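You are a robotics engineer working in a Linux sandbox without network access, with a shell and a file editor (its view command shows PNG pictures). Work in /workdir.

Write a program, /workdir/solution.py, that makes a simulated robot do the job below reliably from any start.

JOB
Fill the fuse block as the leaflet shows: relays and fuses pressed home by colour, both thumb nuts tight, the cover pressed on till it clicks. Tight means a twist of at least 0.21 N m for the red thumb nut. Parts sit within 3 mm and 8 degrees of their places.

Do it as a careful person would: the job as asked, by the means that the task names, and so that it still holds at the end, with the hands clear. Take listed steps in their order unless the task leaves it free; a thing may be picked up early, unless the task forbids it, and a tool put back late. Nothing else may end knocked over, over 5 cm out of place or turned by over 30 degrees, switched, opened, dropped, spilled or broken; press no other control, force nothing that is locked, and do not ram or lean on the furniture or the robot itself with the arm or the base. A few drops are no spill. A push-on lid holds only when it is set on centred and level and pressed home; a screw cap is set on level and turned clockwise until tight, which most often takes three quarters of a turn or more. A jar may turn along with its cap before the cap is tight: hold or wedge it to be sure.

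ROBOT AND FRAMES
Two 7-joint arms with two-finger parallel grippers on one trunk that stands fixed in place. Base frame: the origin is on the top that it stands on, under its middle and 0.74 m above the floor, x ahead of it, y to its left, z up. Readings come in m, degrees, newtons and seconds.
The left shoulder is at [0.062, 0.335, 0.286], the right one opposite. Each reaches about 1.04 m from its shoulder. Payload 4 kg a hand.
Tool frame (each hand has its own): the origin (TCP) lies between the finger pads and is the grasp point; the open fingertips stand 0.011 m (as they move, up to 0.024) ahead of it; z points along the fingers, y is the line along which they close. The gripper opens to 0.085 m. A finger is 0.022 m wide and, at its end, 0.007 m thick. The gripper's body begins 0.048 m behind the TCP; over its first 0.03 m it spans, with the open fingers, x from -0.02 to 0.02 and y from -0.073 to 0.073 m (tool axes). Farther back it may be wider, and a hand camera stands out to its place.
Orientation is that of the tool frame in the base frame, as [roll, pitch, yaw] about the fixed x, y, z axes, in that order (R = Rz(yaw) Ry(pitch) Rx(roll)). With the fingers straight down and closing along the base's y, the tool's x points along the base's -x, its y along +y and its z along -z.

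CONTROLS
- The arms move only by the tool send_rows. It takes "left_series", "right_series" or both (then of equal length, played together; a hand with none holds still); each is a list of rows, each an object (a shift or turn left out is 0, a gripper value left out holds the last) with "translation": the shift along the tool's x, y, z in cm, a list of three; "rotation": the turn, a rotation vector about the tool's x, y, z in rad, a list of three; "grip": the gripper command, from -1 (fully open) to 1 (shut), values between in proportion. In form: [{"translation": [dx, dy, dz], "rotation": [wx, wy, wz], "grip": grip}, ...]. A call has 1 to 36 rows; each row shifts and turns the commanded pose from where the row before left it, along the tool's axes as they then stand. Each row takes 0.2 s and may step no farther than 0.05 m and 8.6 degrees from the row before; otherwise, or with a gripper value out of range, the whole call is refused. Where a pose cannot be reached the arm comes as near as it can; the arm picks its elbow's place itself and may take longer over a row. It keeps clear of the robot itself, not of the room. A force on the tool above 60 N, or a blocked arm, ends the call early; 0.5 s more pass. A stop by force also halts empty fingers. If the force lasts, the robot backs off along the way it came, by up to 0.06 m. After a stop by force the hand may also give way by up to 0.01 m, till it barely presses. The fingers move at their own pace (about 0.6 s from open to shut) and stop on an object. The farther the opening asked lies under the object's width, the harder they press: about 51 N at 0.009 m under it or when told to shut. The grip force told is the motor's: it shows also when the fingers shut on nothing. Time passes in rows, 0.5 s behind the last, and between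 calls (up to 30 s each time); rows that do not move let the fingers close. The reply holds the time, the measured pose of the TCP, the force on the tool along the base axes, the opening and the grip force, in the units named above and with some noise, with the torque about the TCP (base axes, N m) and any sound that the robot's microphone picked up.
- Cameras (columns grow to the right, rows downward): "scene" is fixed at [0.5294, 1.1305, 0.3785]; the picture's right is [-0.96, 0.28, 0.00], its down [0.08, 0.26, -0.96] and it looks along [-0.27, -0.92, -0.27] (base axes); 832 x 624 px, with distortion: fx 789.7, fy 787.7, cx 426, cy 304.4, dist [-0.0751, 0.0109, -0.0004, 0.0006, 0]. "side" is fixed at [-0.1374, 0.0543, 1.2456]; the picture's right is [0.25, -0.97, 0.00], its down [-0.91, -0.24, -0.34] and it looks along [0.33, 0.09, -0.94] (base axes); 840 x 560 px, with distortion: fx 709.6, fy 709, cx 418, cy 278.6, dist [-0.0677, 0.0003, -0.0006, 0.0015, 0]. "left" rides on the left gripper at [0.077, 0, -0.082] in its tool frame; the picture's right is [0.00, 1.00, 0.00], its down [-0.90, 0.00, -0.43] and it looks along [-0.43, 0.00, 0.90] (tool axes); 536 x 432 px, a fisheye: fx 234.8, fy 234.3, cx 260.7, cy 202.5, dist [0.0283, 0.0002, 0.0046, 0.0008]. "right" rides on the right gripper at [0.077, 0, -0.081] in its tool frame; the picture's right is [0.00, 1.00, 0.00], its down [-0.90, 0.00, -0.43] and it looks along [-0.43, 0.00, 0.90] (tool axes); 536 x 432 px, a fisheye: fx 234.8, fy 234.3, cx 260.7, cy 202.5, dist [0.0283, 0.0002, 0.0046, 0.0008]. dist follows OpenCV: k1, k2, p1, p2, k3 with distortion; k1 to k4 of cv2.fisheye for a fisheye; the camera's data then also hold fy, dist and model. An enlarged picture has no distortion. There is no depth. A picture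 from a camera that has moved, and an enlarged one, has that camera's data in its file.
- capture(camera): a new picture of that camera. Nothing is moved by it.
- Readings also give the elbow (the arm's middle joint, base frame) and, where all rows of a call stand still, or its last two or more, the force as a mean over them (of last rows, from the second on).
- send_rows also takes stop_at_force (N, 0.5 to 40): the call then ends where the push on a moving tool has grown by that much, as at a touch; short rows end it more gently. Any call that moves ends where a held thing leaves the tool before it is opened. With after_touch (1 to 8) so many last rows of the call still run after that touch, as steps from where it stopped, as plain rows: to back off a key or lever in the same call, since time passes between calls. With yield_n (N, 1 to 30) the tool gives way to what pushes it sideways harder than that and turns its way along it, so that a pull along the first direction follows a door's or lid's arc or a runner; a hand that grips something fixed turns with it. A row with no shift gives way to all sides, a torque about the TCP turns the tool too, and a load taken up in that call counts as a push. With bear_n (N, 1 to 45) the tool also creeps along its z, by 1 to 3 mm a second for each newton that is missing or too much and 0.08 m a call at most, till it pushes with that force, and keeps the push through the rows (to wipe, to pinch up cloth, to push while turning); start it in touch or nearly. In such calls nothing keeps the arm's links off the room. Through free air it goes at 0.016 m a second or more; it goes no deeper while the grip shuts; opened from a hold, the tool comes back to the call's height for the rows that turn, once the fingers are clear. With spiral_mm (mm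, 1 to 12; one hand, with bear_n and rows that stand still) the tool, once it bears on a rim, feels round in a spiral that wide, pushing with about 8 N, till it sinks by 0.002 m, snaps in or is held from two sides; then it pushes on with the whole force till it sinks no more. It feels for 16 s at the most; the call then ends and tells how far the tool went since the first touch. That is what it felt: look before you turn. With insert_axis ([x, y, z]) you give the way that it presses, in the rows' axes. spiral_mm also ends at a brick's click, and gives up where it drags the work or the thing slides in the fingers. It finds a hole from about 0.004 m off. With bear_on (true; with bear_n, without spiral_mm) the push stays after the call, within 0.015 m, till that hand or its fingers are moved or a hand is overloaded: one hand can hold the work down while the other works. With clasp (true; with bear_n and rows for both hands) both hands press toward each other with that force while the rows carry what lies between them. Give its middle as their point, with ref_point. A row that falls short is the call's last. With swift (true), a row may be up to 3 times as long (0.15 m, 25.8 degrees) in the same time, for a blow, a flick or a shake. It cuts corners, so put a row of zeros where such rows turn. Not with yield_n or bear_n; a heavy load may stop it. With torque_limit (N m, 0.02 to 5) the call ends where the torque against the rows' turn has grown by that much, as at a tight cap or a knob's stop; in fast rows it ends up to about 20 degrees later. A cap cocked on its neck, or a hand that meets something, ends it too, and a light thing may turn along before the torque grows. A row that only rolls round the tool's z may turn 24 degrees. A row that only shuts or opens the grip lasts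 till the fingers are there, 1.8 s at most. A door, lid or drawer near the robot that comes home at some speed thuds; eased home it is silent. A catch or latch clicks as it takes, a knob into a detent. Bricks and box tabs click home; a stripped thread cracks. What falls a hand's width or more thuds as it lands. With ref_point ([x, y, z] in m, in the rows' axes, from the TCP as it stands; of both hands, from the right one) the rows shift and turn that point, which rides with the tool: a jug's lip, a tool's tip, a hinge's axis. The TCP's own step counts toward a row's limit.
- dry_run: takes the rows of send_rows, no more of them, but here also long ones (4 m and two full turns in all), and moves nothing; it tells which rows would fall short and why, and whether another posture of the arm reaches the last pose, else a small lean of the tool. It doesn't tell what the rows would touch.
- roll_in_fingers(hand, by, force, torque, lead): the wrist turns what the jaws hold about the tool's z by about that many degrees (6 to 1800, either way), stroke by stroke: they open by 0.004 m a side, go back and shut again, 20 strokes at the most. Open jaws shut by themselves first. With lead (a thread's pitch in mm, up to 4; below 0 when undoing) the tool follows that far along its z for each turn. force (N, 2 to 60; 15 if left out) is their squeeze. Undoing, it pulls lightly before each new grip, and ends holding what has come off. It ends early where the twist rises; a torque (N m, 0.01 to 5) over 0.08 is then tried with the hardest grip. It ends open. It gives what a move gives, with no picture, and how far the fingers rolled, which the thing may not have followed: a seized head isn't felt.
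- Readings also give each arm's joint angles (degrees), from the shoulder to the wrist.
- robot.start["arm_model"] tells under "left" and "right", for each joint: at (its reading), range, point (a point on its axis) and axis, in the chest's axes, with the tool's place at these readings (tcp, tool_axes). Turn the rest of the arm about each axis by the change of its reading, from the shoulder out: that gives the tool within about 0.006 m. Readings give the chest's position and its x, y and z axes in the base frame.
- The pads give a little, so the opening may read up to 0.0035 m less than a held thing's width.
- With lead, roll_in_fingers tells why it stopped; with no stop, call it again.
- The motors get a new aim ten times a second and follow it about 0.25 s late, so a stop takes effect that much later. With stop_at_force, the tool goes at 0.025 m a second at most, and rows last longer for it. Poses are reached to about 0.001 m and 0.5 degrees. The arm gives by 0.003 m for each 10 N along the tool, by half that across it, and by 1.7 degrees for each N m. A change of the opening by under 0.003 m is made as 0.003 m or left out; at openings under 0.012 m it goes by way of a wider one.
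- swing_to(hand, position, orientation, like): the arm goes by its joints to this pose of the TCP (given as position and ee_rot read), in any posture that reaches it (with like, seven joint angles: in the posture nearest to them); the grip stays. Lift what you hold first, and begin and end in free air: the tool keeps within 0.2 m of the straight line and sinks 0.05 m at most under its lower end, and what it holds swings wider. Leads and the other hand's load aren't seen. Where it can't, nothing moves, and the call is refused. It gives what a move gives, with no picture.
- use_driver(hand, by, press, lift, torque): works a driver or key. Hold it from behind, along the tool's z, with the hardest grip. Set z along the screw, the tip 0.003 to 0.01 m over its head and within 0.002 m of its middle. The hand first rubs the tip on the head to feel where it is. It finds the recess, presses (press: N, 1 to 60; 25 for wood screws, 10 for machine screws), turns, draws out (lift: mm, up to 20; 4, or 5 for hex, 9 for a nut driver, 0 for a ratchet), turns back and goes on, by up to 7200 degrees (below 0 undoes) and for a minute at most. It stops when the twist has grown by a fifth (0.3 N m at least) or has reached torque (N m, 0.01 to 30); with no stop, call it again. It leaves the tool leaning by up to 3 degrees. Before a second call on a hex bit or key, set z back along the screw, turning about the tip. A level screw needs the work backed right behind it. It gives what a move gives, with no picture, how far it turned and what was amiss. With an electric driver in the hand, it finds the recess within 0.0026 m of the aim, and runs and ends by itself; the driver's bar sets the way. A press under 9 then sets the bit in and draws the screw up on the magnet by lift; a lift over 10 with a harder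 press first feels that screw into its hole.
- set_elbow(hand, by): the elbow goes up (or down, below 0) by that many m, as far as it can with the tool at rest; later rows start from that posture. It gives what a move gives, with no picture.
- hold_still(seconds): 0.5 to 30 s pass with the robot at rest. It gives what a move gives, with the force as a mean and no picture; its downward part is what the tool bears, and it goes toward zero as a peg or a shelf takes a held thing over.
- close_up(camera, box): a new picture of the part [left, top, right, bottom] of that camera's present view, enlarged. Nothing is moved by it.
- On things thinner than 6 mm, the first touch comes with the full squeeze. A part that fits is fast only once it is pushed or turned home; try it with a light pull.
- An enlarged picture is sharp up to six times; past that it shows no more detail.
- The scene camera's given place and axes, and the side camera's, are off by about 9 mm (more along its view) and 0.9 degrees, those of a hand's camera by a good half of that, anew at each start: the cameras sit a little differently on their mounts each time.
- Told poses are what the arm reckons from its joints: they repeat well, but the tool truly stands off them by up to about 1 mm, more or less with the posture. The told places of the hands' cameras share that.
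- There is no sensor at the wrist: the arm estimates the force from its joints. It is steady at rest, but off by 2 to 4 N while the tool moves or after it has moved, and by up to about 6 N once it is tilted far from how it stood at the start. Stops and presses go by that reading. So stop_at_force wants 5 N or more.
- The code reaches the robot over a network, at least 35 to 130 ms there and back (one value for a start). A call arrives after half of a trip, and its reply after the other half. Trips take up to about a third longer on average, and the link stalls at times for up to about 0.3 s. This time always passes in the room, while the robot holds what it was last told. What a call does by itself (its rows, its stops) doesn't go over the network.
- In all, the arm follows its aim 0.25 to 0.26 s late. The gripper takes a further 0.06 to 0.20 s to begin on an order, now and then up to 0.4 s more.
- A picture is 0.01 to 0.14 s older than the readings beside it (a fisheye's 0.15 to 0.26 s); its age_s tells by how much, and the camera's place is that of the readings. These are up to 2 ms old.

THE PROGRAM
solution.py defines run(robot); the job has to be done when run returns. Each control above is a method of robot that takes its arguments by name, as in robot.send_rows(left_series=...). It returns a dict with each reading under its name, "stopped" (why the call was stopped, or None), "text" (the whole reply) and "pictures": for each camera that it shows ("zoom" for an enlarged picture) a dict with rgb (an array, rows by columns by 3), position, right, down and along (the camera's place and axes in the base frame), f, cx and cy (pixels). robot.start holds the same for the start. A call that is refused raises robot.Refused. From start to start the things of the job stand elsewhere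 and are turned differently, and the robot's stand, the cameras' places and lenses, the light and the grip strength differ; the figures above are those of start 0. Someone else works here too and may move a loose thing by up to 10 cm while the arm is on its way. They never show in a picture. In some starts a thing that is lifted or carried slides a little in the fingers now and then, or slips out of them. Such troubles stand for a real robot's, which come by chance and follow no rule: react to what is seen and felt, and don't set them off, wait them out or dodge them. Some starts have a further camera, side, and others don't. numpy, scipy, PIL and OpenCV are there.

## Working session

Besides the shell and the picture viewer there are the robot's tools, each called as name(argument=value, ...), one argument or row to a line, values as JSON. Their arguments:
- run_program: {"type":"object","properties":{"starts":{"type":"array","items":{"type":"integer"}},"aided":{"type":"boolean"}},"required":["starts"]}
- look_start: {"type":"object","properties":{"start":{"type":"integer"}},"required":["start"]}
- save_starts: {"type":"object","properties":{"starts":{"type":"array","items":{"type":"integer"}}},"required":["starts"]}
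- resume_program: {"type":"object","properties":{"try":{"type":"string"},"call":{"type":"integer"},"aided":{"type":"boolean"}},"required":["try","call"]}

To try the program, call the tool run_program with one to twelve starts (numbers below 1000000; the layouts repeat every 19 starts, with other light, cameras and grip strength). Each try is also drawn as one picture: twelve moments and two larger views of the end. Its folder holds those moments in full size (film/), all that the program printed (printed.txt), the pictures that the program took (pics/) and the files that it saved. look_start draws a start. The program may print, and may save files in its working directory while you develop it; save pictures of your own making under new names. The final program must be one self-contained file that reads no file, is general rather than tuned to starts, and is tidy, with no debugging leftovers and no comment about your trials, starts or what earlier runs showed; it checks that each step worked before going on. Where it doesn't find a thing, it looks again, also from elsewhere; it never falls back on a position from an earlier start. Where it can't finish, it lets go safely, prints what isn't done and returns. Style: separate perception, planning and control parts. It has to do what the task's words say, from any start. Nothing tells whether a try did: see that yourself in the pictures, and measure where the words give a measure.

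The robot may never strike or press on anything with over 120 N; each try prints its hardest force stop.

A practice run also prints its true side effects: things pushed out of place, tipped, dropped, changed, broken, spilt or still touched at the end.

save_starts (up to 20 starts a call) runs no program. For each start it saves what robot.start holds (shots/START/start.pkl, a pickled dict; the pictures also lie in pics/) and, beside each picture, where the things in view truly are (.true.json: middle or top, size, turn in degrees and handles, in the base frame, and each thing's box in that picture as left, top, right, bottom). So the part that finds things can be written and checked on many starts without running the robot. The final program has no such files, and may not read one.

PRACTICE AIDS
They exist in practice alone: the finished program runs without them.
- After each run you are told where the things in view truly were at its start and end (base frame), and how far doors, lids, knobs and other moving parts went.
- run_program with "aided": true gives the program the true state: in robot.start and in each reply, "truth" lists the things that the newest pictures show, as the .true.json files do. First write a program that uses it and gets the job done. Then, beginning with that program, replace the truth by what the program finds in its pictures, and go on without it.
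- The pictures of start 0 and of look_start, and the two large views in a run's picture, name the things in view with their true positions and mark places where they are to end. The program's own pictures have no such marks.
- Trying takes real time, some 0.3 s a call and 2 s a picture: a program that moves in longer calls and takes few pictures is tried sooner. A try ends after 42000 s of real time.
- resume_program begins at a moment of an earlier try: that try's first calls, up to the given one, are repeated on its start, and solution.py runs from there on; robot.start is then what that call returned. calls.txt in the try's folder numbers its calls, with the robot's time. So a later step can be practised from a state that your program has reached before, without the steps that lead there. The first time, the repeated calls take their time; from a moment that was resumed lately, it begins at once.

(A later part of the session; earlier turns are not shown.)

```bash
cd /workdir
ls runs/042_start161 runs/042_start161/film | head -40; ls runs/042_start161/pics | wc -l; cat runs/042_start161/printed.txt; head -20 runs/042_start161/calls.txt; cat dev/rec.py
```

```text
runs/042_start161:
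calls.txt
film
film.png
pics
printed.txt
solution.py

runs/042_start161/film:
00_0s.png
01_46s.png
02_104s.png
03_155s.png
04_218s.png
05_473s.png
06_867s.png
07_1186s.png
08_1461s.png
09_1714s.png
10_2116s.png
11_2369s.png
480
black relay (MAIN): the right arm was stopped: stopped (right hand): the held thing left the tool; the commanded pose is now the measured one
black relay (START): the black relay has slipped out of the left hand
black relay (START): no such part is to be seen
black relay (START): no such part is to be seen
Not done: black relay (START), black cover (top)
1 1.3 s send_rows
2 11.6 s swing_to
3 12.7 s send_rows
4 12.8 s capture
5 15.4 s swing_to
6 16.4 s send_rows
7 16.5 s capture
8 19.4 s swing_to
9 20.4 s send_rows
10 20.5 s capture
11 21.3 s send_rows
12 24.6 s swing_to
13 27.8 s swing_to
14 28.8 s send_rows
15 28.9 s capture
16 31.6 s swing_to
17 32.5 s send_rows
18 32.6 s capture
19 35.6 s swing_to
20 36.6 s send_rows
import pickle as _pk, time as _tm, traceback as _tb, sys as _sys, builtins as _bi, glob as _gl
_REC=[]; _LOG=open('log.txt','w'); _J=[None]; _N=[0]; _SN={}; _P=[0]; _TR=[None]; _T0=_tm.time()
np.set_printoptions(precision=3,suppress=True,linewidth=200)
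class _Abort(Exception): pass
def note(*a):
    if a==('TRACE',''): return
    t=_J[0].link.reading['t'] if _J[0] else 0
    _LOG.write(f'#{_N[0]} t{t:.0f} v{len(_REC)} '+' '.join(str(x.round(1) if isinstance(x,np.ndarray) and np.abs(x).max()>0.0 and a[0] in('measure_load',) else x) for x in a).replace('\n',' | ')+'\n'); _LOG.flush()
def print(*a):
    note('PRINT',*a); _P[0]+=1
    _bi.print(*a)
    if _P[0]>_OPT.get('setbacks',12): raise _Abort('too many setbacks')
def _stack(): return [f.name for f in _tb.extract_stack()][-12:-2]
def _pt(p): return (p.kind.name,p.colour,p.pose.copy(),p.quality)
def _state():
    sc=_J[0].scene
    return dict(block=sc.block,tray=sc.tray,fixtures=[(None,p) if s in(TRUNK,ARM_BASE,LEAFLET,WALL) else ((s.low,s.high),p) for s,p in sc.fixtures],loose=[_pt(p) for p in sc.loose],fitted={SEATS.index(s):_pt(p) for s,p in sc.fitted.items()},
      loads={a.side:(_pt(a.load),a.load_width) for a in _J[0].arms if a.load})
_KEEP=('overview','calibrate','locate','search','approach','take_up','hand_over','take_over','inspect','set_down','line_up','look_at','check_tray','find_cover')
class _Spy:
    def __init__(s,r,start): s._r=r; s.start=start; s.Refused=r.Refused
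    def __getattr__(s,n):
        def f(**k):
            _N[0]+=1; r=getattr(s._r,n)(**k)
            if r.get('pictures') and 'truth' in r: _TR[0]=r['truth']
            return r
        return f
_view_of=Arm.view_of
def _rec_view_of(self,pic):
    v=_view_of(self,pic)
    if pic is not self.link.robot.start['pictures'][self.side]:
        meta={k:x for k,x in pic.items() if k!='rgb'}; st=_stack()
        _REC.append(dict(tag='wide' if 'overview' in st else '/'.join(n for n in st if n in _KEEP),meta=meta,png=cv2.imencode('.jpg',pic['rgb'],[cv2.IMWRITE_JPEG_QUALITY,98,cv2.IMWRITE_JPEG_SAMPLING_FACTOR,cv2.IMWRITE_JPEG_SAMPLING_FACTOR_444])[1],tool=self.pose,opening=self.opening,side=self.side,joints=self.joints,t=self.link.reading['t'],
            partner=(self.partner.opening,self.partner.pose),state=_state(),truth=_TR[0]))
    return v
Arm.view_of=_rec_view_of
def _err(part,axes=np.eye(3)):
    T=_TR[0]
    if not T or part.kind in(NUT,COVER): return ''
    T=T['things'] if isinstance(T,dict) else T
    c=carry(part.pose,np.mean(part.kind.shape.bounds,0)); T=[t for t in T if 'centre' in t]
    if not T: return ''
    t=min(T,key=lambda t:np.linalg.norm(c-t['centre']))
    return 'err %s tilt %s/%.0f'%(((c-t['centre'])@axes/MM).round(1),t.get('tilt'),np.degrees(np.arccos(np.clip(part.pose[2,2],-1,1))))
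_act=Link.act
def _rec_act(self,control,**k):
    try: r=_act(self,control,**k)
    except Refusal as e: note('    REFUSED',k.get('hand'),np.round(k.get('position',0),3),np.round(k.get('like',0)),str(e)[:300]); raise
    extra=[l for l in r['text'].split('\n') if l.strip() and not re.match(r'(t:|left_|right_|chest|(left|right) joints allow|stops so far|hardest press)',l)]
    if extra or 'bear_n' in k:
        side=k.get('hand') or ('left' if 'left_series' in k else 'right')
        note('   ',control,side,*[f'{a}={b}' for a,b in k.items() if a in('bear_n','spiral_mm','stop_at_force')],'F',r[side+'_force'],'w',r[side+'_opening'],*extra)
    if r['t']>_OPT.get('tmax',3500): _OPT['tmax']=1e9; raise _Abort('too long')
    return r
Link.act=_rec_act
def _wrap(cls,name,show):
    f=getattr(cls,name)
    def _w(self,*a,**k):
        t0=_tm.process_time(); r=f(self,*a,**k); s=show(r,self,*a)
        if s: note(name,s,'cpu %.1f'%(_tm.process_time()-t0) if _tm.process_time()-t0>2 else '')
        return r
    setattr(cls,name,_w)
_wrap(Planner,'pick_for',lambda p,_,seat:p and f'== {seat}: {p.arm.side} {p.purpose} at {p.part.middle} q{p.part.quality:.2f} up {p.part.pose[2,2]:.2f} lean {np.degrees(np.arccos(min(1,-p.pose[2,2]))):.0f} gripcost {p.grip.cost:.1f}')
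_wrap(Planner,'resting_place',lambda p,*a:f'{p.part.middle}')
_wrap(Surveyor,'calibrate',lambda ok,s:f'{ok} '+' '.join(str(a.block[:2,3]/MM)+' %.2f'%heading_of(a.block) for a in s.arms if ok))
_wrap(Surveyor,'begin',lambda _,s:f'wall {s.scene.fixtures[4][1][0,3]:.3f} {len(s.scene.loose)} {[(k.name,c) for k,c in s.scene.lacking()]}')
_ml=measure_load
def measure_load(arm,*a):
    r=_ml(arm,*a); e=_err(arm.load_in_place,arm.pose[:3,:3])
    if e: note('      held',e)
    return r
_fill=Job.fill
def _rec_fill(self,seat):
    i=SEATS.index(seat)
    if i>_OPT.get('until',99): raise _Abort('until')
    _SN[_N[0]]=dict(seat=i,state=_state(),aims={a.side:a.aim for a in self.arms},busy=self.link.busy.side)
    note('snapshot seat',i,'real %.0f'%(_tm.time()-_T0))
    return _fill(self,seat)
Job.fill=_rec_fill
def _restore(J,d,call):
    K={k.name:k for k in LOOSE_KINDS+(COVER,)}; mk=lambda t:Part(K[t[0]],t[1],t[2],t[3]); sn=d['snaps'].get(call) or dict(state=d['_st'],aims={a.side:a.pose for a in J.arms},busy='left',seat=0); st=sn['state']; sc=J.scene
    sc.fixtures=[([TRUNK,ARM_BASE,ARM_BASE,LEAFLET,WALL][k] if b is None else Shape([box(*(b[1]-b[0])[:2]/MM,b[0][2]/MM,b[1][2]/MM)],10),p) for k,(b,p) in enumerate(st['fixtures'])]
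    sc.block,sc.tray,sc.loose,sc.fitted=st['block'],st['tray'],[mk(p) for p in st['loose']],{SEATS[k]:mk(p) for k,p in st['fitted'].items()}
    sc.bench=Overhead.__new__(Overhead); sc.bench.bench=sc.bench.seen=d['bench']
    if not any(s is WALL for s,_ in sc.fixtures): sc.fixtures.insert(4,(WALL,spot_wall(sc.bench)))
    for a in J.arms:
        a.mount,a.block,a.gains,a.aim=d['mounts'][a.side],d['blocks'][a.side],d['gains'][a.side],sn['aims'][a.side]
        if a.side in st['loads']: a.load,a.load_width=mk(st['loads'][a.side][0]),st['loads'][a.side][1]
        if a.side==sn['busy']: J.link.busy=a
    if 'recal' in _OPT:
        for a in J.arms: a.mount,a.block=_pk.load(open('/tmp/newcal.pkl','rb'))['015_start21',a.side]
    J.surveyor.begin=lambda:None
    f=J.fill; J.fill=lambda seat:f(seat) if SEATS.index(seat)>=sn['seat'] else None
    _N[0]=call
def run(robot):
    start=robot.start; d=None
    if 'resume' in _OPT:
        d=_pk.load(open(_gl.glob('/workdir/runs/%s*/rec.pkl'%_OPT['resume'][0])[0],'rb'))
        if len(_OPT['resume'])>2: d['_st']=d['views'][_OPT['resume'][2]]['state']
        del d['views']
        start={**d['start'],**{k:v for k,v in start.items() if k!='pictures'},'arm_model':d['start']['arm_model']}
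    J=_J[0]=Job(_Spy(robot,start))
    if d: _restore(J,d,_OPT['resume'][1])
    try: (globals().get('_test') or Job.do)(J)
    except _Abort as e: note('ABORT',e); _bi.print('ABORT',e)
    except Exception: note('CRASH',_tb.format_exc()); _bi.print(_tb.format_exc()[-900:])
    finally:
        note('END real %.0f cpu %.0f'%(_tm.time()-_T0,_tm.process_time()))
        _pk.dump(dict(views=_REC,mounts={a.side:a.mount for a in J.arms},blocks={a.side:a.block for a in J.arms},gains={a.side:a.gains for a in J.arms},end=_state(),snaps=_SN,
            bench=J.scene.bench.bench if J.scene.bench else None,start={k:v for k,v in start.items() if k!='truth'}),open('rec.pkl','wb'))
```

View /workdir/runs/042_start161/film.png

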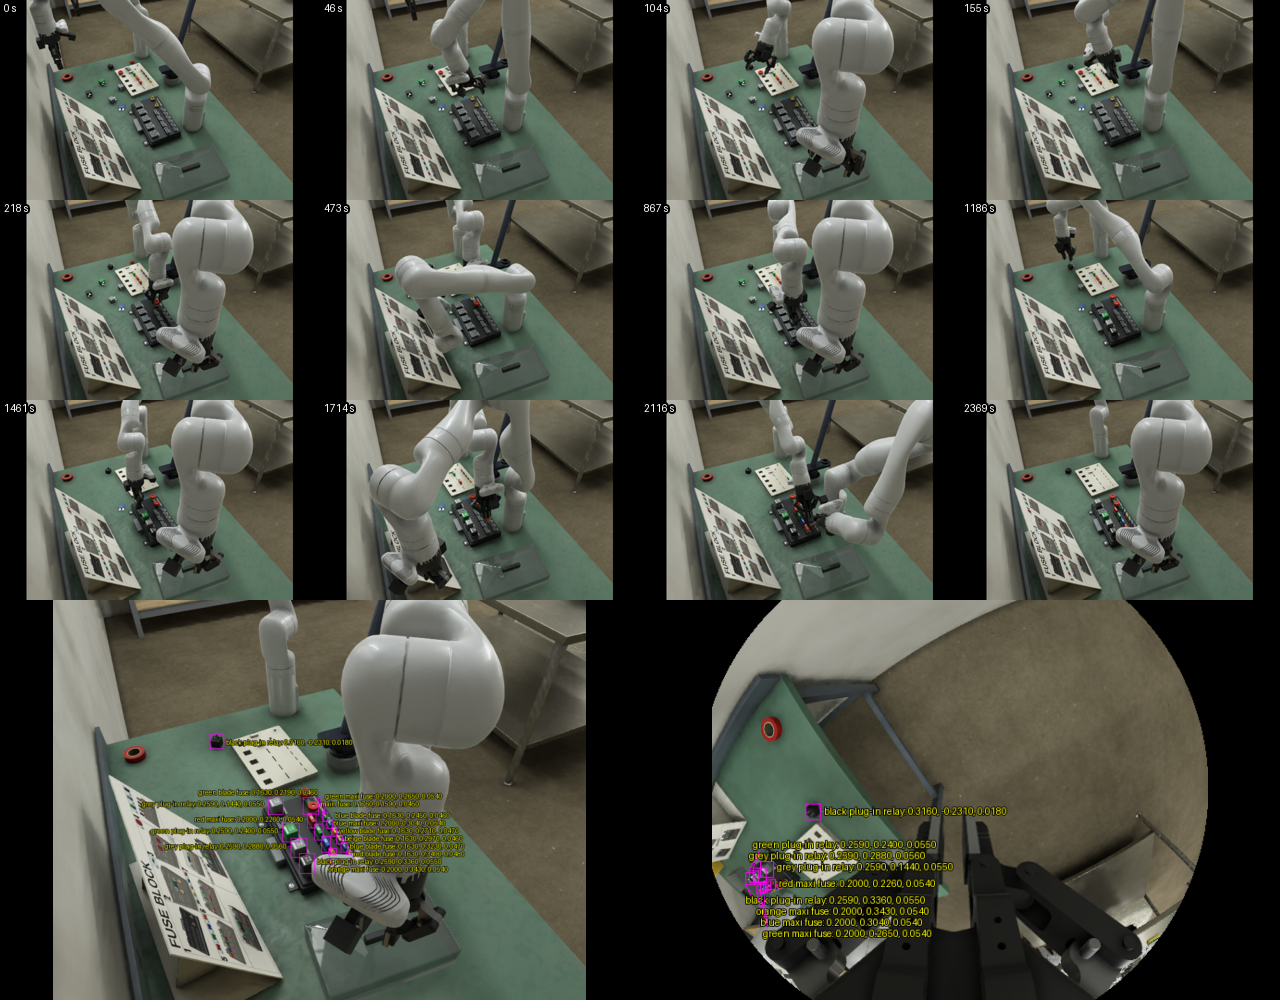

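```bash
cd /workdir && cat src/38_parts.py
```

```text
# ======================================================================================
# Perception: the small parts
# ======================================================================================

# For each colour: its range of hues and its least saturation.
HUES = {'red': (-15, 13, 0.3), 'orange': (13, 33, 0.4), 'beige': (33, 45, 0.18), 'yellow': (45, 66, 0.33),
        'green': (108, 149, 0.36), 'teal': (149, 180, 0.33), 'blue': (200, 245, 0.25)}
NEUTRAL = ('black', 'grey')
GOOD_MATCH = 0.72   # the quality below which other ways to lie are tried


class Palette:
    """Where a close view shows each colour."""

    def __init__(self, view):
        per_mm = view.scale(view.on_level(view.size / 2, 0.02)) * MM
        self.view, self.per_mm = view, per_mm
        self.image = cv2.GaussianBlur(view.colours, (0, 0), max(0.8, 0.35 * per_mm))
        hue, saturation, self.value = np.moveaxis(cv2.cvtColor(self.image, cv2.COLOR_RGB2HSV), -1, 0)
        bench = self.value[greenness(self.image) > 0.06]
        self.bench_value = (np.median(bench) if len(bench) > 0.1 * self.value.size
                            else np.percentile(self.value, 75) / 1.7)
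        self.masks = {name: ((hue - low) % 360 < high - low) & (saturation > least) & (self.value > 55)
                      for name, (low, high, least) in HUES.items()}
        self.masks['beige'] &= self.value > 0.95 * self.bench_value
        for name, mask in self.masks.items():
            solid = cv2.morphologyEx(np.uint8(mask), cv2.MORPH_OPEN, round_kernel(0.3 * per_mm))
            self.masks[name] = cv2.morphologyEx(solid, cv2.MORPH_CLOSE, round_kernel(1.5 * per_mm)) > 0
        self.masks.update(dict.fromkeys(NEUTRAL, saturation * self.value < 0.1 * self.value + 5))
        self.plain = cv2.morphologyEx(self.image, cv2.MORPH_OPEN, round_kernel(2.6 * per_mm))    # without lettering

    def blob_centre(self, colour, taken):
        """The middle of the thickest spot of a colour, or None."""
        mask = np.uint8(self.masks[colour] & ~taken)
        depth = cv2.distanceTransform(mask, cv2.DIST_L2, 3)
        if depth.max() < 1.7 * self.per_mm:
            return None
        peak = np.unravel_index(depth.argmax(), depth.shape)
        labels = cv2.connectedComponents(np.uint8(depth > 0.8 * self.per_mm))[1]
        pixels, centre = np.argwhere(labels == labels[peak]), np.array(peak)
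        for _ in range(3):
            centre = pixels[np.linalg.norm(pixels - centre, axis=1) < 19 * self.per_mm].mean(0)
        return centre[::-1], labels == labels[peak]

    def plain_faces(self, taken):
        """The middles of colourless, even patches of about a relay's size."""
        plain = cv2.GaussianBlur(np.log(self.plain + 30), (0, 0), 0.5 * self.per_mm)
        steps = cv2.morphologyEx(plain, cv2.MORPH_GRADIENT, round_kernel(0.7 * self.per_mm)).max(2)
        depth = cv2.distanceTransform(np.uint8((steps < 0.07) & self.masks['grey'] & ~taken), cv2.DIST_L2, 5)
        peaks = (depth == cv2.dilate(depth, round_kernel(9 * self.per_mm))) & (np.abs(depth / self.per_mm - 12) < 5.5)
        return cv2.connectedComponentsWithStats(cv2.dilate(np.uint8(peaks), round_kernel(3 * self.per_mm)))[3][1:]

    def silhouette(self, part):
        """A window round a part's body, and the masks of its inside and its surroundings there."""
        mask = np.uint8(self.view.cover(solids_of([part.body], 'body')))
        left, top, width, height = cv2.boundingRect(mask)
        margin = int(4 * self.per_mm)
        window = np.s_[max(top - margin, 0):top + height + margin, max(left - margin, 0):left + width + margin]
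        inward, outward = (cv2.distanceTransform(m, cv2.DIST_L2, 3) / self.per_mm for m in (mask[window], 1 - mask[window]))
        return window, inward > 0.9, (outward > 1.2) & (outward < 3)

    def colour_of(self, part):
        """Which of its kind's colours a part has, lettering and sheen aside; or None."""
        window, inside, _ = self.silhouette(part)
        pixels = self.image[window][inside]
        chroma = np.ptp(pixels, axis=1)
        hue, saturation, _ = cv2.cvtColor(pixels[chroma >= np.median(chroma)].mean(0)[None, None], cv2.COLOR_RGB2HSV)[0, 0]
        if saturation < 0.17:
            return self.shade_of(part) if part.kind is RELAY else None
        misses = {name: abs((hue - (low + high) / 2 + 180) % 360 - 180) - (high - low) / 2
                  for name, (low, high, least) in HUES.items() if name in part.kind.colours and saturation > least - 0.05}
        return min(misses, key=misses.get) if min(misses.values(), default=np.inf) < 8 else None

    def fill(self, part, ignored):
        """The share of a part's outline that has its colour, less that of the ground around it."""
        window, inside, around = self.silhouette(part)
        inside, plain = inside & ~ignored[window], self.plain[window]
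        if not inside.any():
            return 0.0
        fitting = alike = self.masks[part.colour][window] & ~ignored[window]
        if part.colour in NEUTRAL:
            tone = np.percentile(plain[inside], 65, 0)
            fitting = fitting & (plain.max(2) < 1.25 * tone.max() + 10)
            alike = fitting & (np.abs(plain - tone).max(2) < 0.04 * tone.max() + 2)
        return fitting[inside].mean() - alike[around].mean()

    def shade_of(self, part):
        """Black or grey, by a part's uppermost face in this view and the earlier ones, as a sheen may mislead one."""
        axis = np.abs(part.pose[2, :3]).argmax()
        height = np.sign(part.pose[2, axis]) * part.kind.size[axis] / 2
        face = part.kind.shape.middle + np.insert((np.argwhere(np.ones((11, 11))) - 5) * 2 * MM, axis, height, axis=1)
        part.tones.append(np.percentile(pick_pixels(self.value, self.view.project(carry(part.pose, face))), 35) / self.bench_value)
        return NEUTRAL[int(np.median(part.tones) > 0.97)]


def stripe_turned(part, view):
    """A relay's pose, turned about its axis so that its stripe is where the view shows it; or None."""
    length, width, offset = RELAY_STRIPE
    spots = np.array([(x, offset + y, 25) for x in np.linspace(-0.45, 0.45, 15) * length
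                      for y in (-0.2 * width, 0.2 * width)]) * MM
    if unit(view.eye - part.middle) @ part.pose[:3, 2] < 0.35:
        return None
    poses = [part.pose @ turn('z', angle) for angle in (0, 90, 180, 270)]
    whiteness = [np.percentile(pick_pixels(view.rgb, view.project(carry(pose, spots))).min(1), 25) for pose in poses]
    second, first = np.argsort(whiteness)[-2:]
    return poses[first] if whiteness[first] > whiteness[second] + 12 else None


class PartFinder:
    """Finds the parts that one close view shows, apart from those that are known already."""
    RESTING = (4, 4, 0.7, 2.5, 2.5, 10)     # how far a guess may be off, in mm and degrees
    PROPPED = (5, 5, 6, 20, 20, 15)
    STANDING = (1.5, 1.5, 0.7, 2, 2, 3)

    def __init__(self, view, scene, known, kinds=LOOSE_KINDS):
        self.view, self.scene, self.kinds = view, scene, kinds
        self.palette = Palette(view)
        self.blockers = [(BLOCK, scene.block), (TRAY, scene.tray), *(part.body for part in known)]
        self.covers = [part for part in known if part.kind is COVER]
        small = [part.body for part in known if part.kind is not COVER]
        self.taken = (view.cover(solids_of(small + view.hands + [(STUDS, scene.block)]), 1.2 * self.palette.per_mm)
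                      | view.cover(solids_of(scene.fixtures), -6 * self.palette.per_mm))

    def search(self, thorough=False):
        found = [part for kind, place in TRAY_PLACES if (part := self.standing_at(kind, self.scene.tray @ place))]
        for colour in HUES:
            tried = np.zeros_like(self.taken)
            for _ in range(8):
                spot = self.palette.blob_centre(colour, self.taken | tried)
                if spot is None:
                    break
                part = self.explain(spot[0], colour, 0.5)
                if part:
                    found.append(part)
                else:
                    tried |= cv2.dilate(np.uint8(spot[1]), round_kernel(self.palette.per_mm)) > 0
        dull = [(TRUNK, UPRIGHT), *(part.body for part in self.covers)] + [(BLOCK, self.scene.block)] * (not thorough)
        tray = self.view.cover(solids_of([(TRAY, self.scene.tray)]))
        pale = tray & (self.palette.plain.max(2) > 0.87 * np.median(self.palette.value[tray])) if tray.any() else tray
        for pixel in self.palette.plain_faces(self.taken | pale | self.view.cover(solids_of(dull))):
            part = None if self.taken[int(pixel[1]), int(pixel[0])] else self.explain(pixel, 'grey', 1.0)
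            if part:
                found.append(part)
        return found

    def standing_at(self, kind, pose):
        """The part that stands in one of the tray's places, or None."""
        pixels = self.view.project(carry(pose, kind.shape.body_corners))
        if kind not in self.kinds or not self.view.holds(pixels, 4).all():
            return None
        pose = fit_pose(kind.shape, pose, [self.view], self.STANDING, self.blockers, reaches=(2, 1.5, 1, 0.6))
        match = agreement(kind.shape, pose, [self.view], self.blockers)
        part = Part(kind, None, pose, match.quality, [self.view])
        window, inside, _ = self.palette.silhouette(part)
        if match.quality < 0.5 or match.in_sight < 0.5 or self.taken[window][inside].mean() > 0.5:
            return None
        part.colour = self.palette.colour_of(part)
        return self.accept(part) if part.colour and (kind is not RELAY or stripe_turned(part, self.view) is not None) else None

    def ground(self, pixel, above):
        """The height of what a thing lies on, if a point that far above it is seen at the pixel."""
        tops = [(COVER.shape.solids[1], cover.pose) for cover in self.covers]
        for solid, pose in (*tops, (BLOCK.solids[0], self.scene.block), (TRAY.solids[0], self.scene.tray)):
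            top = solid.rings[1]
            x, y, _ = carry(invert(pose), self.view.on_level(pixel, top[0, 2] + above))
            if top[0, 0] < x < top[2, 0] and top[0, 1] < y < top[2, 1]:
                return top[0, 2]
        return 0.0

    def guesses(self, pixel, colour, share):
        """Each way to lie of each kind of that colour, slid onto the picture's edges."""
        for kind in self.kinds:
            for attitude in kind.attitudes if colour in kind.colours else ():
                heights = carry(attitude, kind.shape.body_corners)[:, 2]
                above = heights.min() + share * np.ptp(heights)
                ground = self.ground(pixel, above)
                x, y, _ = self.view.on_level(pixel, ground + above)
                sunk = [(TRAY, self.scene.tray)] if lowest([(kind.shape, attitude)]) < -MM else []
                if not sunk or abs(ground - TRAY_TOP) < MM:
                    pose, gain = slide_onto_edges(kind.shape, shift(x, y, ground) @ attitude, self.view, 5 * MM, sunk)
                    yield gain, Part(kind, colour, pose)

    def explain(self, pixel, colour, share):
        """The part that best explains a spot which lies at that share of its height, or None."""
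        guesses = [part for gain, part in sorted(self.guesses(pixel, colour, share), key=lambda g: -g[0]) if gain > 0]
        guesses = [part for part in guesses[:40] if self.palette.fill(part, self.taken) > 0.35]
        groups = {}
        for part in guesses:
            groups.setdefault((part.kind, round(part.pose[2, 2])), []).append(part)
        shortlist = [part for (_, up), group in groups.items() for part in group[:1 if up else 3]]
        results = [self.judge(part, self.RESTING) for part in shortlist]
        if results and max(results, key=lambda r: r[0])[1].quality < GOOD_MATCH:
            results += [self.judge(part, self.PROPPED, 0.85) for part in shortlist]
        results = [(score, part) for score, part in results if score > 0]
        return self.accept(max(results, key=lambda r: r[0])[1]) if results else None

    def accept(self, part):
        if part.colour in NEUTRAL and not part.tones:
            part.colour = self.palette.shade_of(part)
        if part.kind is RELAY and part.pose[2, 2] > 0.7:
            part.pose = first_of(stripe_turned(part, self.view), part.pose)
        self.taken |= self.view.cover(solids_of([part.body]), 1.2 * self.palette.per_mm)
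        self.blockers.append(part.body)
        return part

    def judge(self, guess, spread, trust=1.0):
        shape, views = guess.kind.shape, [self.view]
        pose = fit_pose(shape, guess.pose, views, spread, self.blockers, reaches=(2, 1.5, 1, 0.6))
        match = agreement(shape, pose, views, self.blockers)
        part = Part(guess.kind, guess.colour, pose, match.quality, views)
        fill = self.palette.fill(part, self.taken)
        whole = self.view.holds(self.view.project(carry(pose, shape.body_corners))).all()
        like_block = part.colour in NEUTRAL and room([part.body], self.blockers[:1]) < 10 * MM
        sound = (whole and match.quality > 0.58 + 0.12 * like_block and match.in_sight > 0.5 and fill > 0.6
                 and room([part.body], self.blockers[2:]) > -2 * MM and not sunk_into(shape, pose, self.scene.block))
        if pose[2, 2] < -0.7 and part.kind is not NUT or abs(pose[2, 0]) > 0.7 and part.kind in (MAXI, BLADE):
            trust *= 0.6    # it would hardly come to rest like that
        return trust * match.gain * fill * sound, part


def first_of(*poses):
    return next(pose for pose in poses if pose is not None)


def settled(part, eye, within=4):
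    """A part's pose, levelled by up to some degrees and moved along the line of sight onto the top
    that it rests on; None if there is no such top."""
    pose, shape = part.pose, part.kind.shape
    axis = np.abs(pose[2, :3]).argmax()
    level = Rotation.align_vectors([UP], [pose[:3, axis] * np.sign(pose[2, axis])])[0]
    if level.magnitude() < np.radians(within):
        pose = frame(part.middle) @ frame(axes=level.as_matrix()) @ frame(-part.middle) @ pose
    low, body_low = (carry(pose, corners)[:, 2].min() for corners in (shape.corners, shape.body_corners))
    gaps = [low, low - TRAY_TOP, *(body_low - place[2, 3] for kind, place in TRAY_PLACES if kind is part.kind)]
    gap, sight = min(gaps, key=abs), eye - part.middle
    if abs(gap) > 3 * MM:
        return None
    return frame(-gap * sight / sight[2]) @ pose


def refit(part, view, scene, closely=False):
    """Match a loose part with a new view. Tells whether it is still there; None if the view can't tell."""
    shape, blockers = part.kind.shape, scene.bodies(without=part)
    if Outline(shape, part.pose, view, [*blockers, *view.hands]).in_sight < 0.6:
        return None

    def fitted(start):
        pose = fit_pose(shape, start, [view], (2, 2, 0.3, 2.5, 2.5, 6), blockers)
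        resting = settled(replace(part, pose=pose), view.eye)
        if resting is None:
            return fit_pose(shape, pose, [*part.views[-2:], view], PartFinder.PROPPED, blockers)
        return fit_pose(shape, resting, [view], (1, 1, 0.1, 0.6, 0.6, 3), blockers, reaches=(1, 0.7, 0.5))

    starts = [part.pose]
    if closely:
        away, level = unit((part.middle - view.eye) * [1, 1, 0]), first_of(settled(part, view.eye, 25), part.pose)
        starts += [frame(away * nudge * MM) @ level for nudge in (0, 2.5, -2.5)]
    pose, quality = best_of(shape, [fitted(start) for start in starts], [view], blockers)
    if closely and quality < GOOD_MATCH and part.kind is not COVER:
        others = [other for other in (*scene.loose, *scene.fitted.values()) if other is not part]
        rival = PartFinder(view, scene, others, [part.kind]).explain(view.project(part.middle), part.colour, 0.5)
        if rival and rival.quality > quality + 0.05:
            pose, quality, part.views = rival.pose, rival.quality, []
    if quality < 0.55 or sunk_into(shape, pose, scene.block):
        return False
    part.pose, part.quality, part.views = pose, quality, [*part.views[-2:], view]
    return True


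def sunk_into(shape, pose, block):
    """Whether a part's body would lie inside the bench or the block."""
    corners = carry(pose, shape.body_corners)
    return min(corners[:, 2].min(), BLOCK.distances(carry(invert(block), corners)).min()) < -3 * MM


def fit_held(part, tool, views):
    """The pose of a part between the pads of a hand at a pose, as some views show it, and its quality.

    One view cannot tell how far the part has slid along the line of sight.
    """
    shape, axes, doubt = part.kind.shape, tool[:3, :3], 1 if len(views) == 1 else 3
    sight = unit((part.middle - views[0].eye) @ axes * [1, 0, 1])
    across = np.cross(sight, [0, 1, 0])
    pivot = frame(part.middle, axes)
    for nudges, angles in (((0, 2, -2), (0,)), ((0, 3, -3, 6, -6), (0, 15, -15))):
        starts = [pivot @ frame((a * across + b * sight) * MM) @ turn('y', angle) @ invert(pivot) @ part.pose
                  for a, b, angle in itertools.product(nudges, nudges[:1 if len(views) == 1 else 3], angles)]
        poses = [fit_pose(shape, start, views, (doubt, 0.7, doubt, 1, 4 * doubt, 1), axes=axes) for start in starts]
        pose, quality = best_of(shape, poses, views)
        if quality > 0.7:
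            break
    return pose, quality


def between_pads(part):
    """A held part's pose in the tool's frame, squared up and centred as the shut jaws force it."""
    axes = part.pose[:3, :3]
    if part.kind is NUT:
        facing = np.array([0.0, 1.0, 0.0]) - axes[1, 2] * axes[:, 2]
    else:
        index = np.abs(axes[1]).argmax()
        facing = axes[:, index] * np.sign(axes[1, index])
    square = Rotation.align_vectors([[0, 1, 0]], [facing])[0].as_matrix()
    middle = carry(part.pose, np.mean(part.kind.shape.bounds, 0))
    return frame(middle * [1, 0, 1], square) @ frame(-middle) @ part.pose
```

```bash
cd /workdir && cat src/70_survey.py src/39_scene.py
```

```text
# ======================================================================================
# Control: moving about and looking
# ======================================================================================

class Mover:
    """Takes the arms to their stances, and the idle one out of the way."""

    def __init__(self, arms, scene):
        self.arms, self.router = arms, Router(scene)

    def go(self, goal, alone=True):
        """Swing to a stance; the other arm makes way where it has to, unless it has to stay."""
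        if goal is None:
            raise Setback('a pose is out of reach')
        if goal.travel < 0.5 or self.travel(goal, 5 if alone else 40):
            return
        for making_way in ([goal.arm.partner], [goal.arm, goal.arm.partner]) if alone else ():
            for arm in making_way:
                self.park(arm)
            if self.travel(goal, 40):
                return
        goal.arm.barred.append(goal.joints)
        raise Setback(f'the {goal.arm.side} arm finds no free way')

    def travel(self, goal, detours):
        """Tells whether the arm got to its goal, by one of the first so many ways."""
        for refusals in range(1 + detours // 15):
            route = next(itertools.islice(self.router.routes(goal, detours), refusals, None), None)
            if route is None:
                break
            with contextlib.suppress(Refusal):
                for leg in route:
                    goal.arm.swing(leg)
                return True
        return False

    def park(self, arm):
        if arm.home.travel > 10:
            self.travel(arm.home, 40)

    def look(self, target, distance, width, arms=None, cost=None):
        """A close view of the target by one of the arms whose hands are empty."""
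        arms = arms or [arm for arm in self.arms if not arm.load]
        for option in itertools.islice(self.router.viewpoints(arms, target, distance, cost), 4):
            try:
                self.go(option)
            except Setback:
                continue
            option.arm.settle()
            return option.arm.close_view(target, width)
        raise Setback(f'no camera gets a view of {np.round(target, 2)}')


class Surveyor:
    """Keeps the scene up to date by looking."""
    TILE = 0.19
    UNSEEN = (Shape([box(900, 2200, 0, 230, 600)], 50), UPRIGHT)    # all that may stand on the bench

    def __init__(self, arms, scene, mover):
        self.arms, self.scene, self.mover = arms, scene, mover
        self.feet = list(scene.fixtures)
        self.distances = itertools.cycle((0.35, 0.42, 0.3))
        self.wide_views = {}    # each arm's newest ones
        self.in_doubt = False   # whether the tray may have been moved

    def begin(self):
        """Find the block, how each camera sits on its hand, and then all else."""
        scene = self.scene
        scene.fixtures, scene.loose = [*self.feet, self.UNSEEN], []
        views = self.overview()
        for block, _ in spot_block(views):
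            self.map_out(views, block)
            if self.calibrate():
                self.map_out(views, scene.block)
                self.find_tray(views)
                self.find_cover(views)
                small_parts_known = lambda: all(kind is COVER for kind, _ in scene.lacking())
                return self.search(between(scene.tray, scene.block, 0.25)[:3, 3], small_parts_known)
        raise Setback('the fuse block is not to be seen')

    def overview(self):
        """Wide views of the whole bench through the open jaws, each time from a little elsewhere."""
        ahead = next(self.distances)
        for arm in self.arms[::-1]:
            self.wide_views[arm] = own = []
            arm.grip(arm.WIDE_OPEN)
            for side in (0.6, 0.36, 0.12):
                self.mover.go(stance(arm, downward([ahead, side * arm.outward, 0.42], 0)))
                arm.settle()
                own.append(arm.wide_view())
            arm.gains = white_balance(own)
            for view in own:
                view.gains = arm.gains
        return [view for own in self.wide_views.values() for view in own]

    def map_out(self, views, block):
        """Place the bench and the large things on it, given where the block is."""
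        scene = self.scene
        scene.bench, scene.fixtures, scene.block, scene.tray = Overhead(views, 0.0), list(self.feet), block, None
        scene.tray = spot_tray(views, scene.bodies())[0][0]
        scene.fixtures.append((LEAFLET, spot_leaflet(views, scene.bodies())[0][0]))
        scene.fixtures += [(WALL, spot_wall(scene.bench)), *spot_clutter(views, scene.bodies())]

    def calibrate(self):
        """Learn from the block's slots just where it is and how the cameras sit; tells whether they were there."""
        cameras = list(itertools.takewhile(bool, map(self.sight_slots, self.arms)))
        poses = len(cameras) == len(self.arms) and calibrate(cameras, self.scene.block)
        if poses:
            for arm, (mount, block) in zip(self.arms, poses):
                arm.mount, arm.block = mount, block
                for view in self.wide_views[arm]:
                    view.camera = view.tool @ mount
            self.scene.block = between(*(arm.block for arm in self.arms), 0.5)
        return bool(poses)

    def sight_slots(self, arm):
        """Four views of the block from different sides, with their slots; None if these are not there."""
        sightings, tools = [], []
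        for along in itertools.cycle((-0.06, 0.035)):
            target = carry(self.scene.block, [along, -0.045, SLOT_LEVEL])
            view = self.mover.look(target, 0.21, 0.25, [arm], unlike(tools))
            slots, pixels = match_slots(view, self.scene.block, 60 * MM, 7)
            tools.append(view.tool)
            if len(slots) >= 18:
                sightings.append((view, slots, pixels))
            if len(sightings) == 4:
                return sightings
            if len(tools) - len(sightings) > 2:
                return None

    def locate(self, shape, pose, width):
        """A large thing's pose from a close look at where it seems to be, and that view; or no pose."""
        view = self.mover.look(carry(pose, shape.middle), 0.3, width)
        pose = fit_pose(shape, pose, [view], (10, 10, 0.3, 0.2, 0.2, 5), reaches=(10, 6, 3, 2, 1))
        return pose if agreement(shape, pose, [view]).quality > 0.55 else None, view

    def find_tray(self, views):
        self.scene.tray, last = None, self.scene.tray
        candidates = spot_tray(views, self.scene.bodies(loose=False))
        for self.scene.tray, _ in candidates:
            pose, view = self.locate(TRAY, self.scene.tray, 0.33)
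            if pose is not None:
                self.scene.tray = pose
                return self.take_in(view)
        self.scene.tray = candidates[0][0]

    def find_cover(self, views):
        self.scene.loose = [part for part in self.scene.loose if part.kind is not COVER]
        for guess, _ in spot_cover(views, self.scene.bodies(loose=False)):
            pose, view = self.locate(COVER.shape, guess, 0.36)
            if pose is not None:
                return self.scene.loose.append(Part(COVER, 'black', pose, 1.0, [view]))

    def check_tray(self):
        """Look whether the tray still stands where it did; if not, find it and its parts anew."""
        last = self.scene.tray
        pose, _ = self.locate(TRAY, last, 0.33)
        if pose is None or gap_between(pose, last)[0] > 4 * MM:
            self.scene.loose = [part for part in self.scene.loose if room([part.body], [(TRAY, last)]) > 2 * MM]
            self.find_tray(self.overview())

    def find(self, seat, near):
        """Tells whether a part for the seat is known, after looking for any of its sort that have gone missing."""
        def all_known():
            return not self.scene.lacking()[seat.kind, seat.colour]

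        if self.in_doubt or not all_known():
            self.in_doubt = False
            self.check_tray()
        if seat.kind is not COVER:
            self.search(near, all_known)
        elif not all_known():
            self.find_cover(self.overview())
        return bool(self.scene.loose_for(seat))

    def look_again(self, part):
        """Check on a loose part from another side than it was last seen from."""
        cost = unlike([view.tool for view in part.views])
        self.take_in(self.mover.look(part.middle, 0.2, max(0.15, 3 * part.kind.shape.radius), cost=cost), part)

    def take_in(self, view, wanted=None, thorough=False):
        """Drop the parts that a close view shows to be gone, check the colours of the others and add the new ones."""
        scene = self.scene
        scene.loose = [part for part in scene.loose if refit(part, view, scene, part is wanted) is not False]
        finder = PartFinder(view, scene, [*scene.loose, *scene.fitted.values()])
        for part in scene.loose:
            if view in part.views and part.kind is not COVER and (part is wanted or part.colour in NEUTRAL):
                part.colour = finder.palette.colour_of(part) or part.colour
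        scene.loose += finder.search(thorough)

    def search(self, centre, enough):
        """Look the bench over, outwards from a point and in ever wider rounds, until enough is found."""
        looked = []
        for radius, offset in itertools.product((0.42, 0.8), (0, 0.5)):
            grid = centre[:2] + self.TILE * (np.argwhere(np.ones((9, 9))) - 4 + offset)
            tiles = [tile for tile in np.maximum(grid[grid[:, 0] > -0.07], [0.08, -np.inf])
                     if np.linalg.norm(tile - centre[:2]) < radius and self.scene.bench.near(tile) and tuple(tile) not in looked]
            last = centre[:2]
            while tiles and not enough():
                last = tiles.pop(np.argmin([np.linalg.norm(tile - last) + np.linalg.norm(tile - centre[:2]) for tile in tiles]))
                looked.append(tuple(last))
                with contextlib.suppress(Setback):
                    self.take_in(self.mover.look(np.r_[last, 0.01], 0.35, 0.26), thorough=offset > 0)


def unlike(tools):
    """A cost for views with the hand turned as it was before."""
    return lambda pose, sight: sum(12 * max(0, 1 - gap_between(pose, tool)[1] / 80) for tool in tools)
# ======================================================================================
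# Perception: what is known to be where
# ======================================================================================

@dataclass
class Scene:
    fixtures: list                                  # the robot's own feet, the leaflet and clutter
    block: np.ndarray = None
    tray: np.ndarray = None
    loose: list = field(default_factory=list)       # the cover too
    fitted: dict = field(default_factory=dict)      # parts by their seats
    bench: Overhead = None

    def bodies(self, without=None, loose=True):
        large = [(shape, pose) for shape, pose in ((BLOCK, self.block), (TRAY, self.tray)) if pose is not None]
        parts = [*self.fitted.values(), *(self.loose if loose else ())]
        return self.fixtures + large + [part.body for part in parts if part is not without]

    def loose_for(self, seat):
        """The loose parts that belong in a seat. One that has come to lie on the block goes before the others."""
        parts = [part for part in self.loose if part.kind is seat.kind and part.colour == seat.colour]
        return [part for part in parts if self.on_block(part)][:1] or parts

    def on_block(self, part):
        return part.middle[2] > 35 * MM and room([part.body], [(BLOCK, self.block)]) < 10 * MM

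    def on_stud(self, part, seat):
        """Whether a nut stands on a seat's stud, so that its thread may have taken."""
        offset = (part.pose - self.block @ seat.pose)[:3, 3]
        return part.kind is NUT and part.pose[2, 2] > 0.9 and np.linalg.norm(offset[:2]) < 4 * MM and offset[2] < NUT.engage

    def lacking(self):
        """The kinds and colours of which fewer parts are known than the empty seats need."""
        needed = Counter((seat.kind, seat.colour) for seat in SEATS if seat not in self.fitted)
        return needed - Counter((part.kind, part.colour) for part in self.loose)

    def is_wedged(self, part):
        """Whether a part stands on its pins in the tray where this has no place for them."""
        local = invert(self.tray) @ part.pose
        return (part.kind in SOCKETS and local[2, 2] > 0.9 and TRAY.distances(carry(local, part.kind.shape.corners)).min() < 2 * MM
                and all(np.linalg.norm((place - local)[:2, 3]) > 5 * MM for _, place in TRAY_PLACES))

    def free_spots(self, radius):
        """Places on the bare bench with room around a thing of that radius, the most central first."""
        space = self.bench.clearances(self.bodies(), bench_edge=True)
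        cells = np.argwhere(space[::12, ::12] > radius + 25 * MM) * 12
        spots = self.bench.place(cells)
        return spots[np.argsort(np.linalg.norm(spots - [0.3, 0], axis=1) - np.minimum(space[tuple(cells.T)], radius + 0.05))]
```

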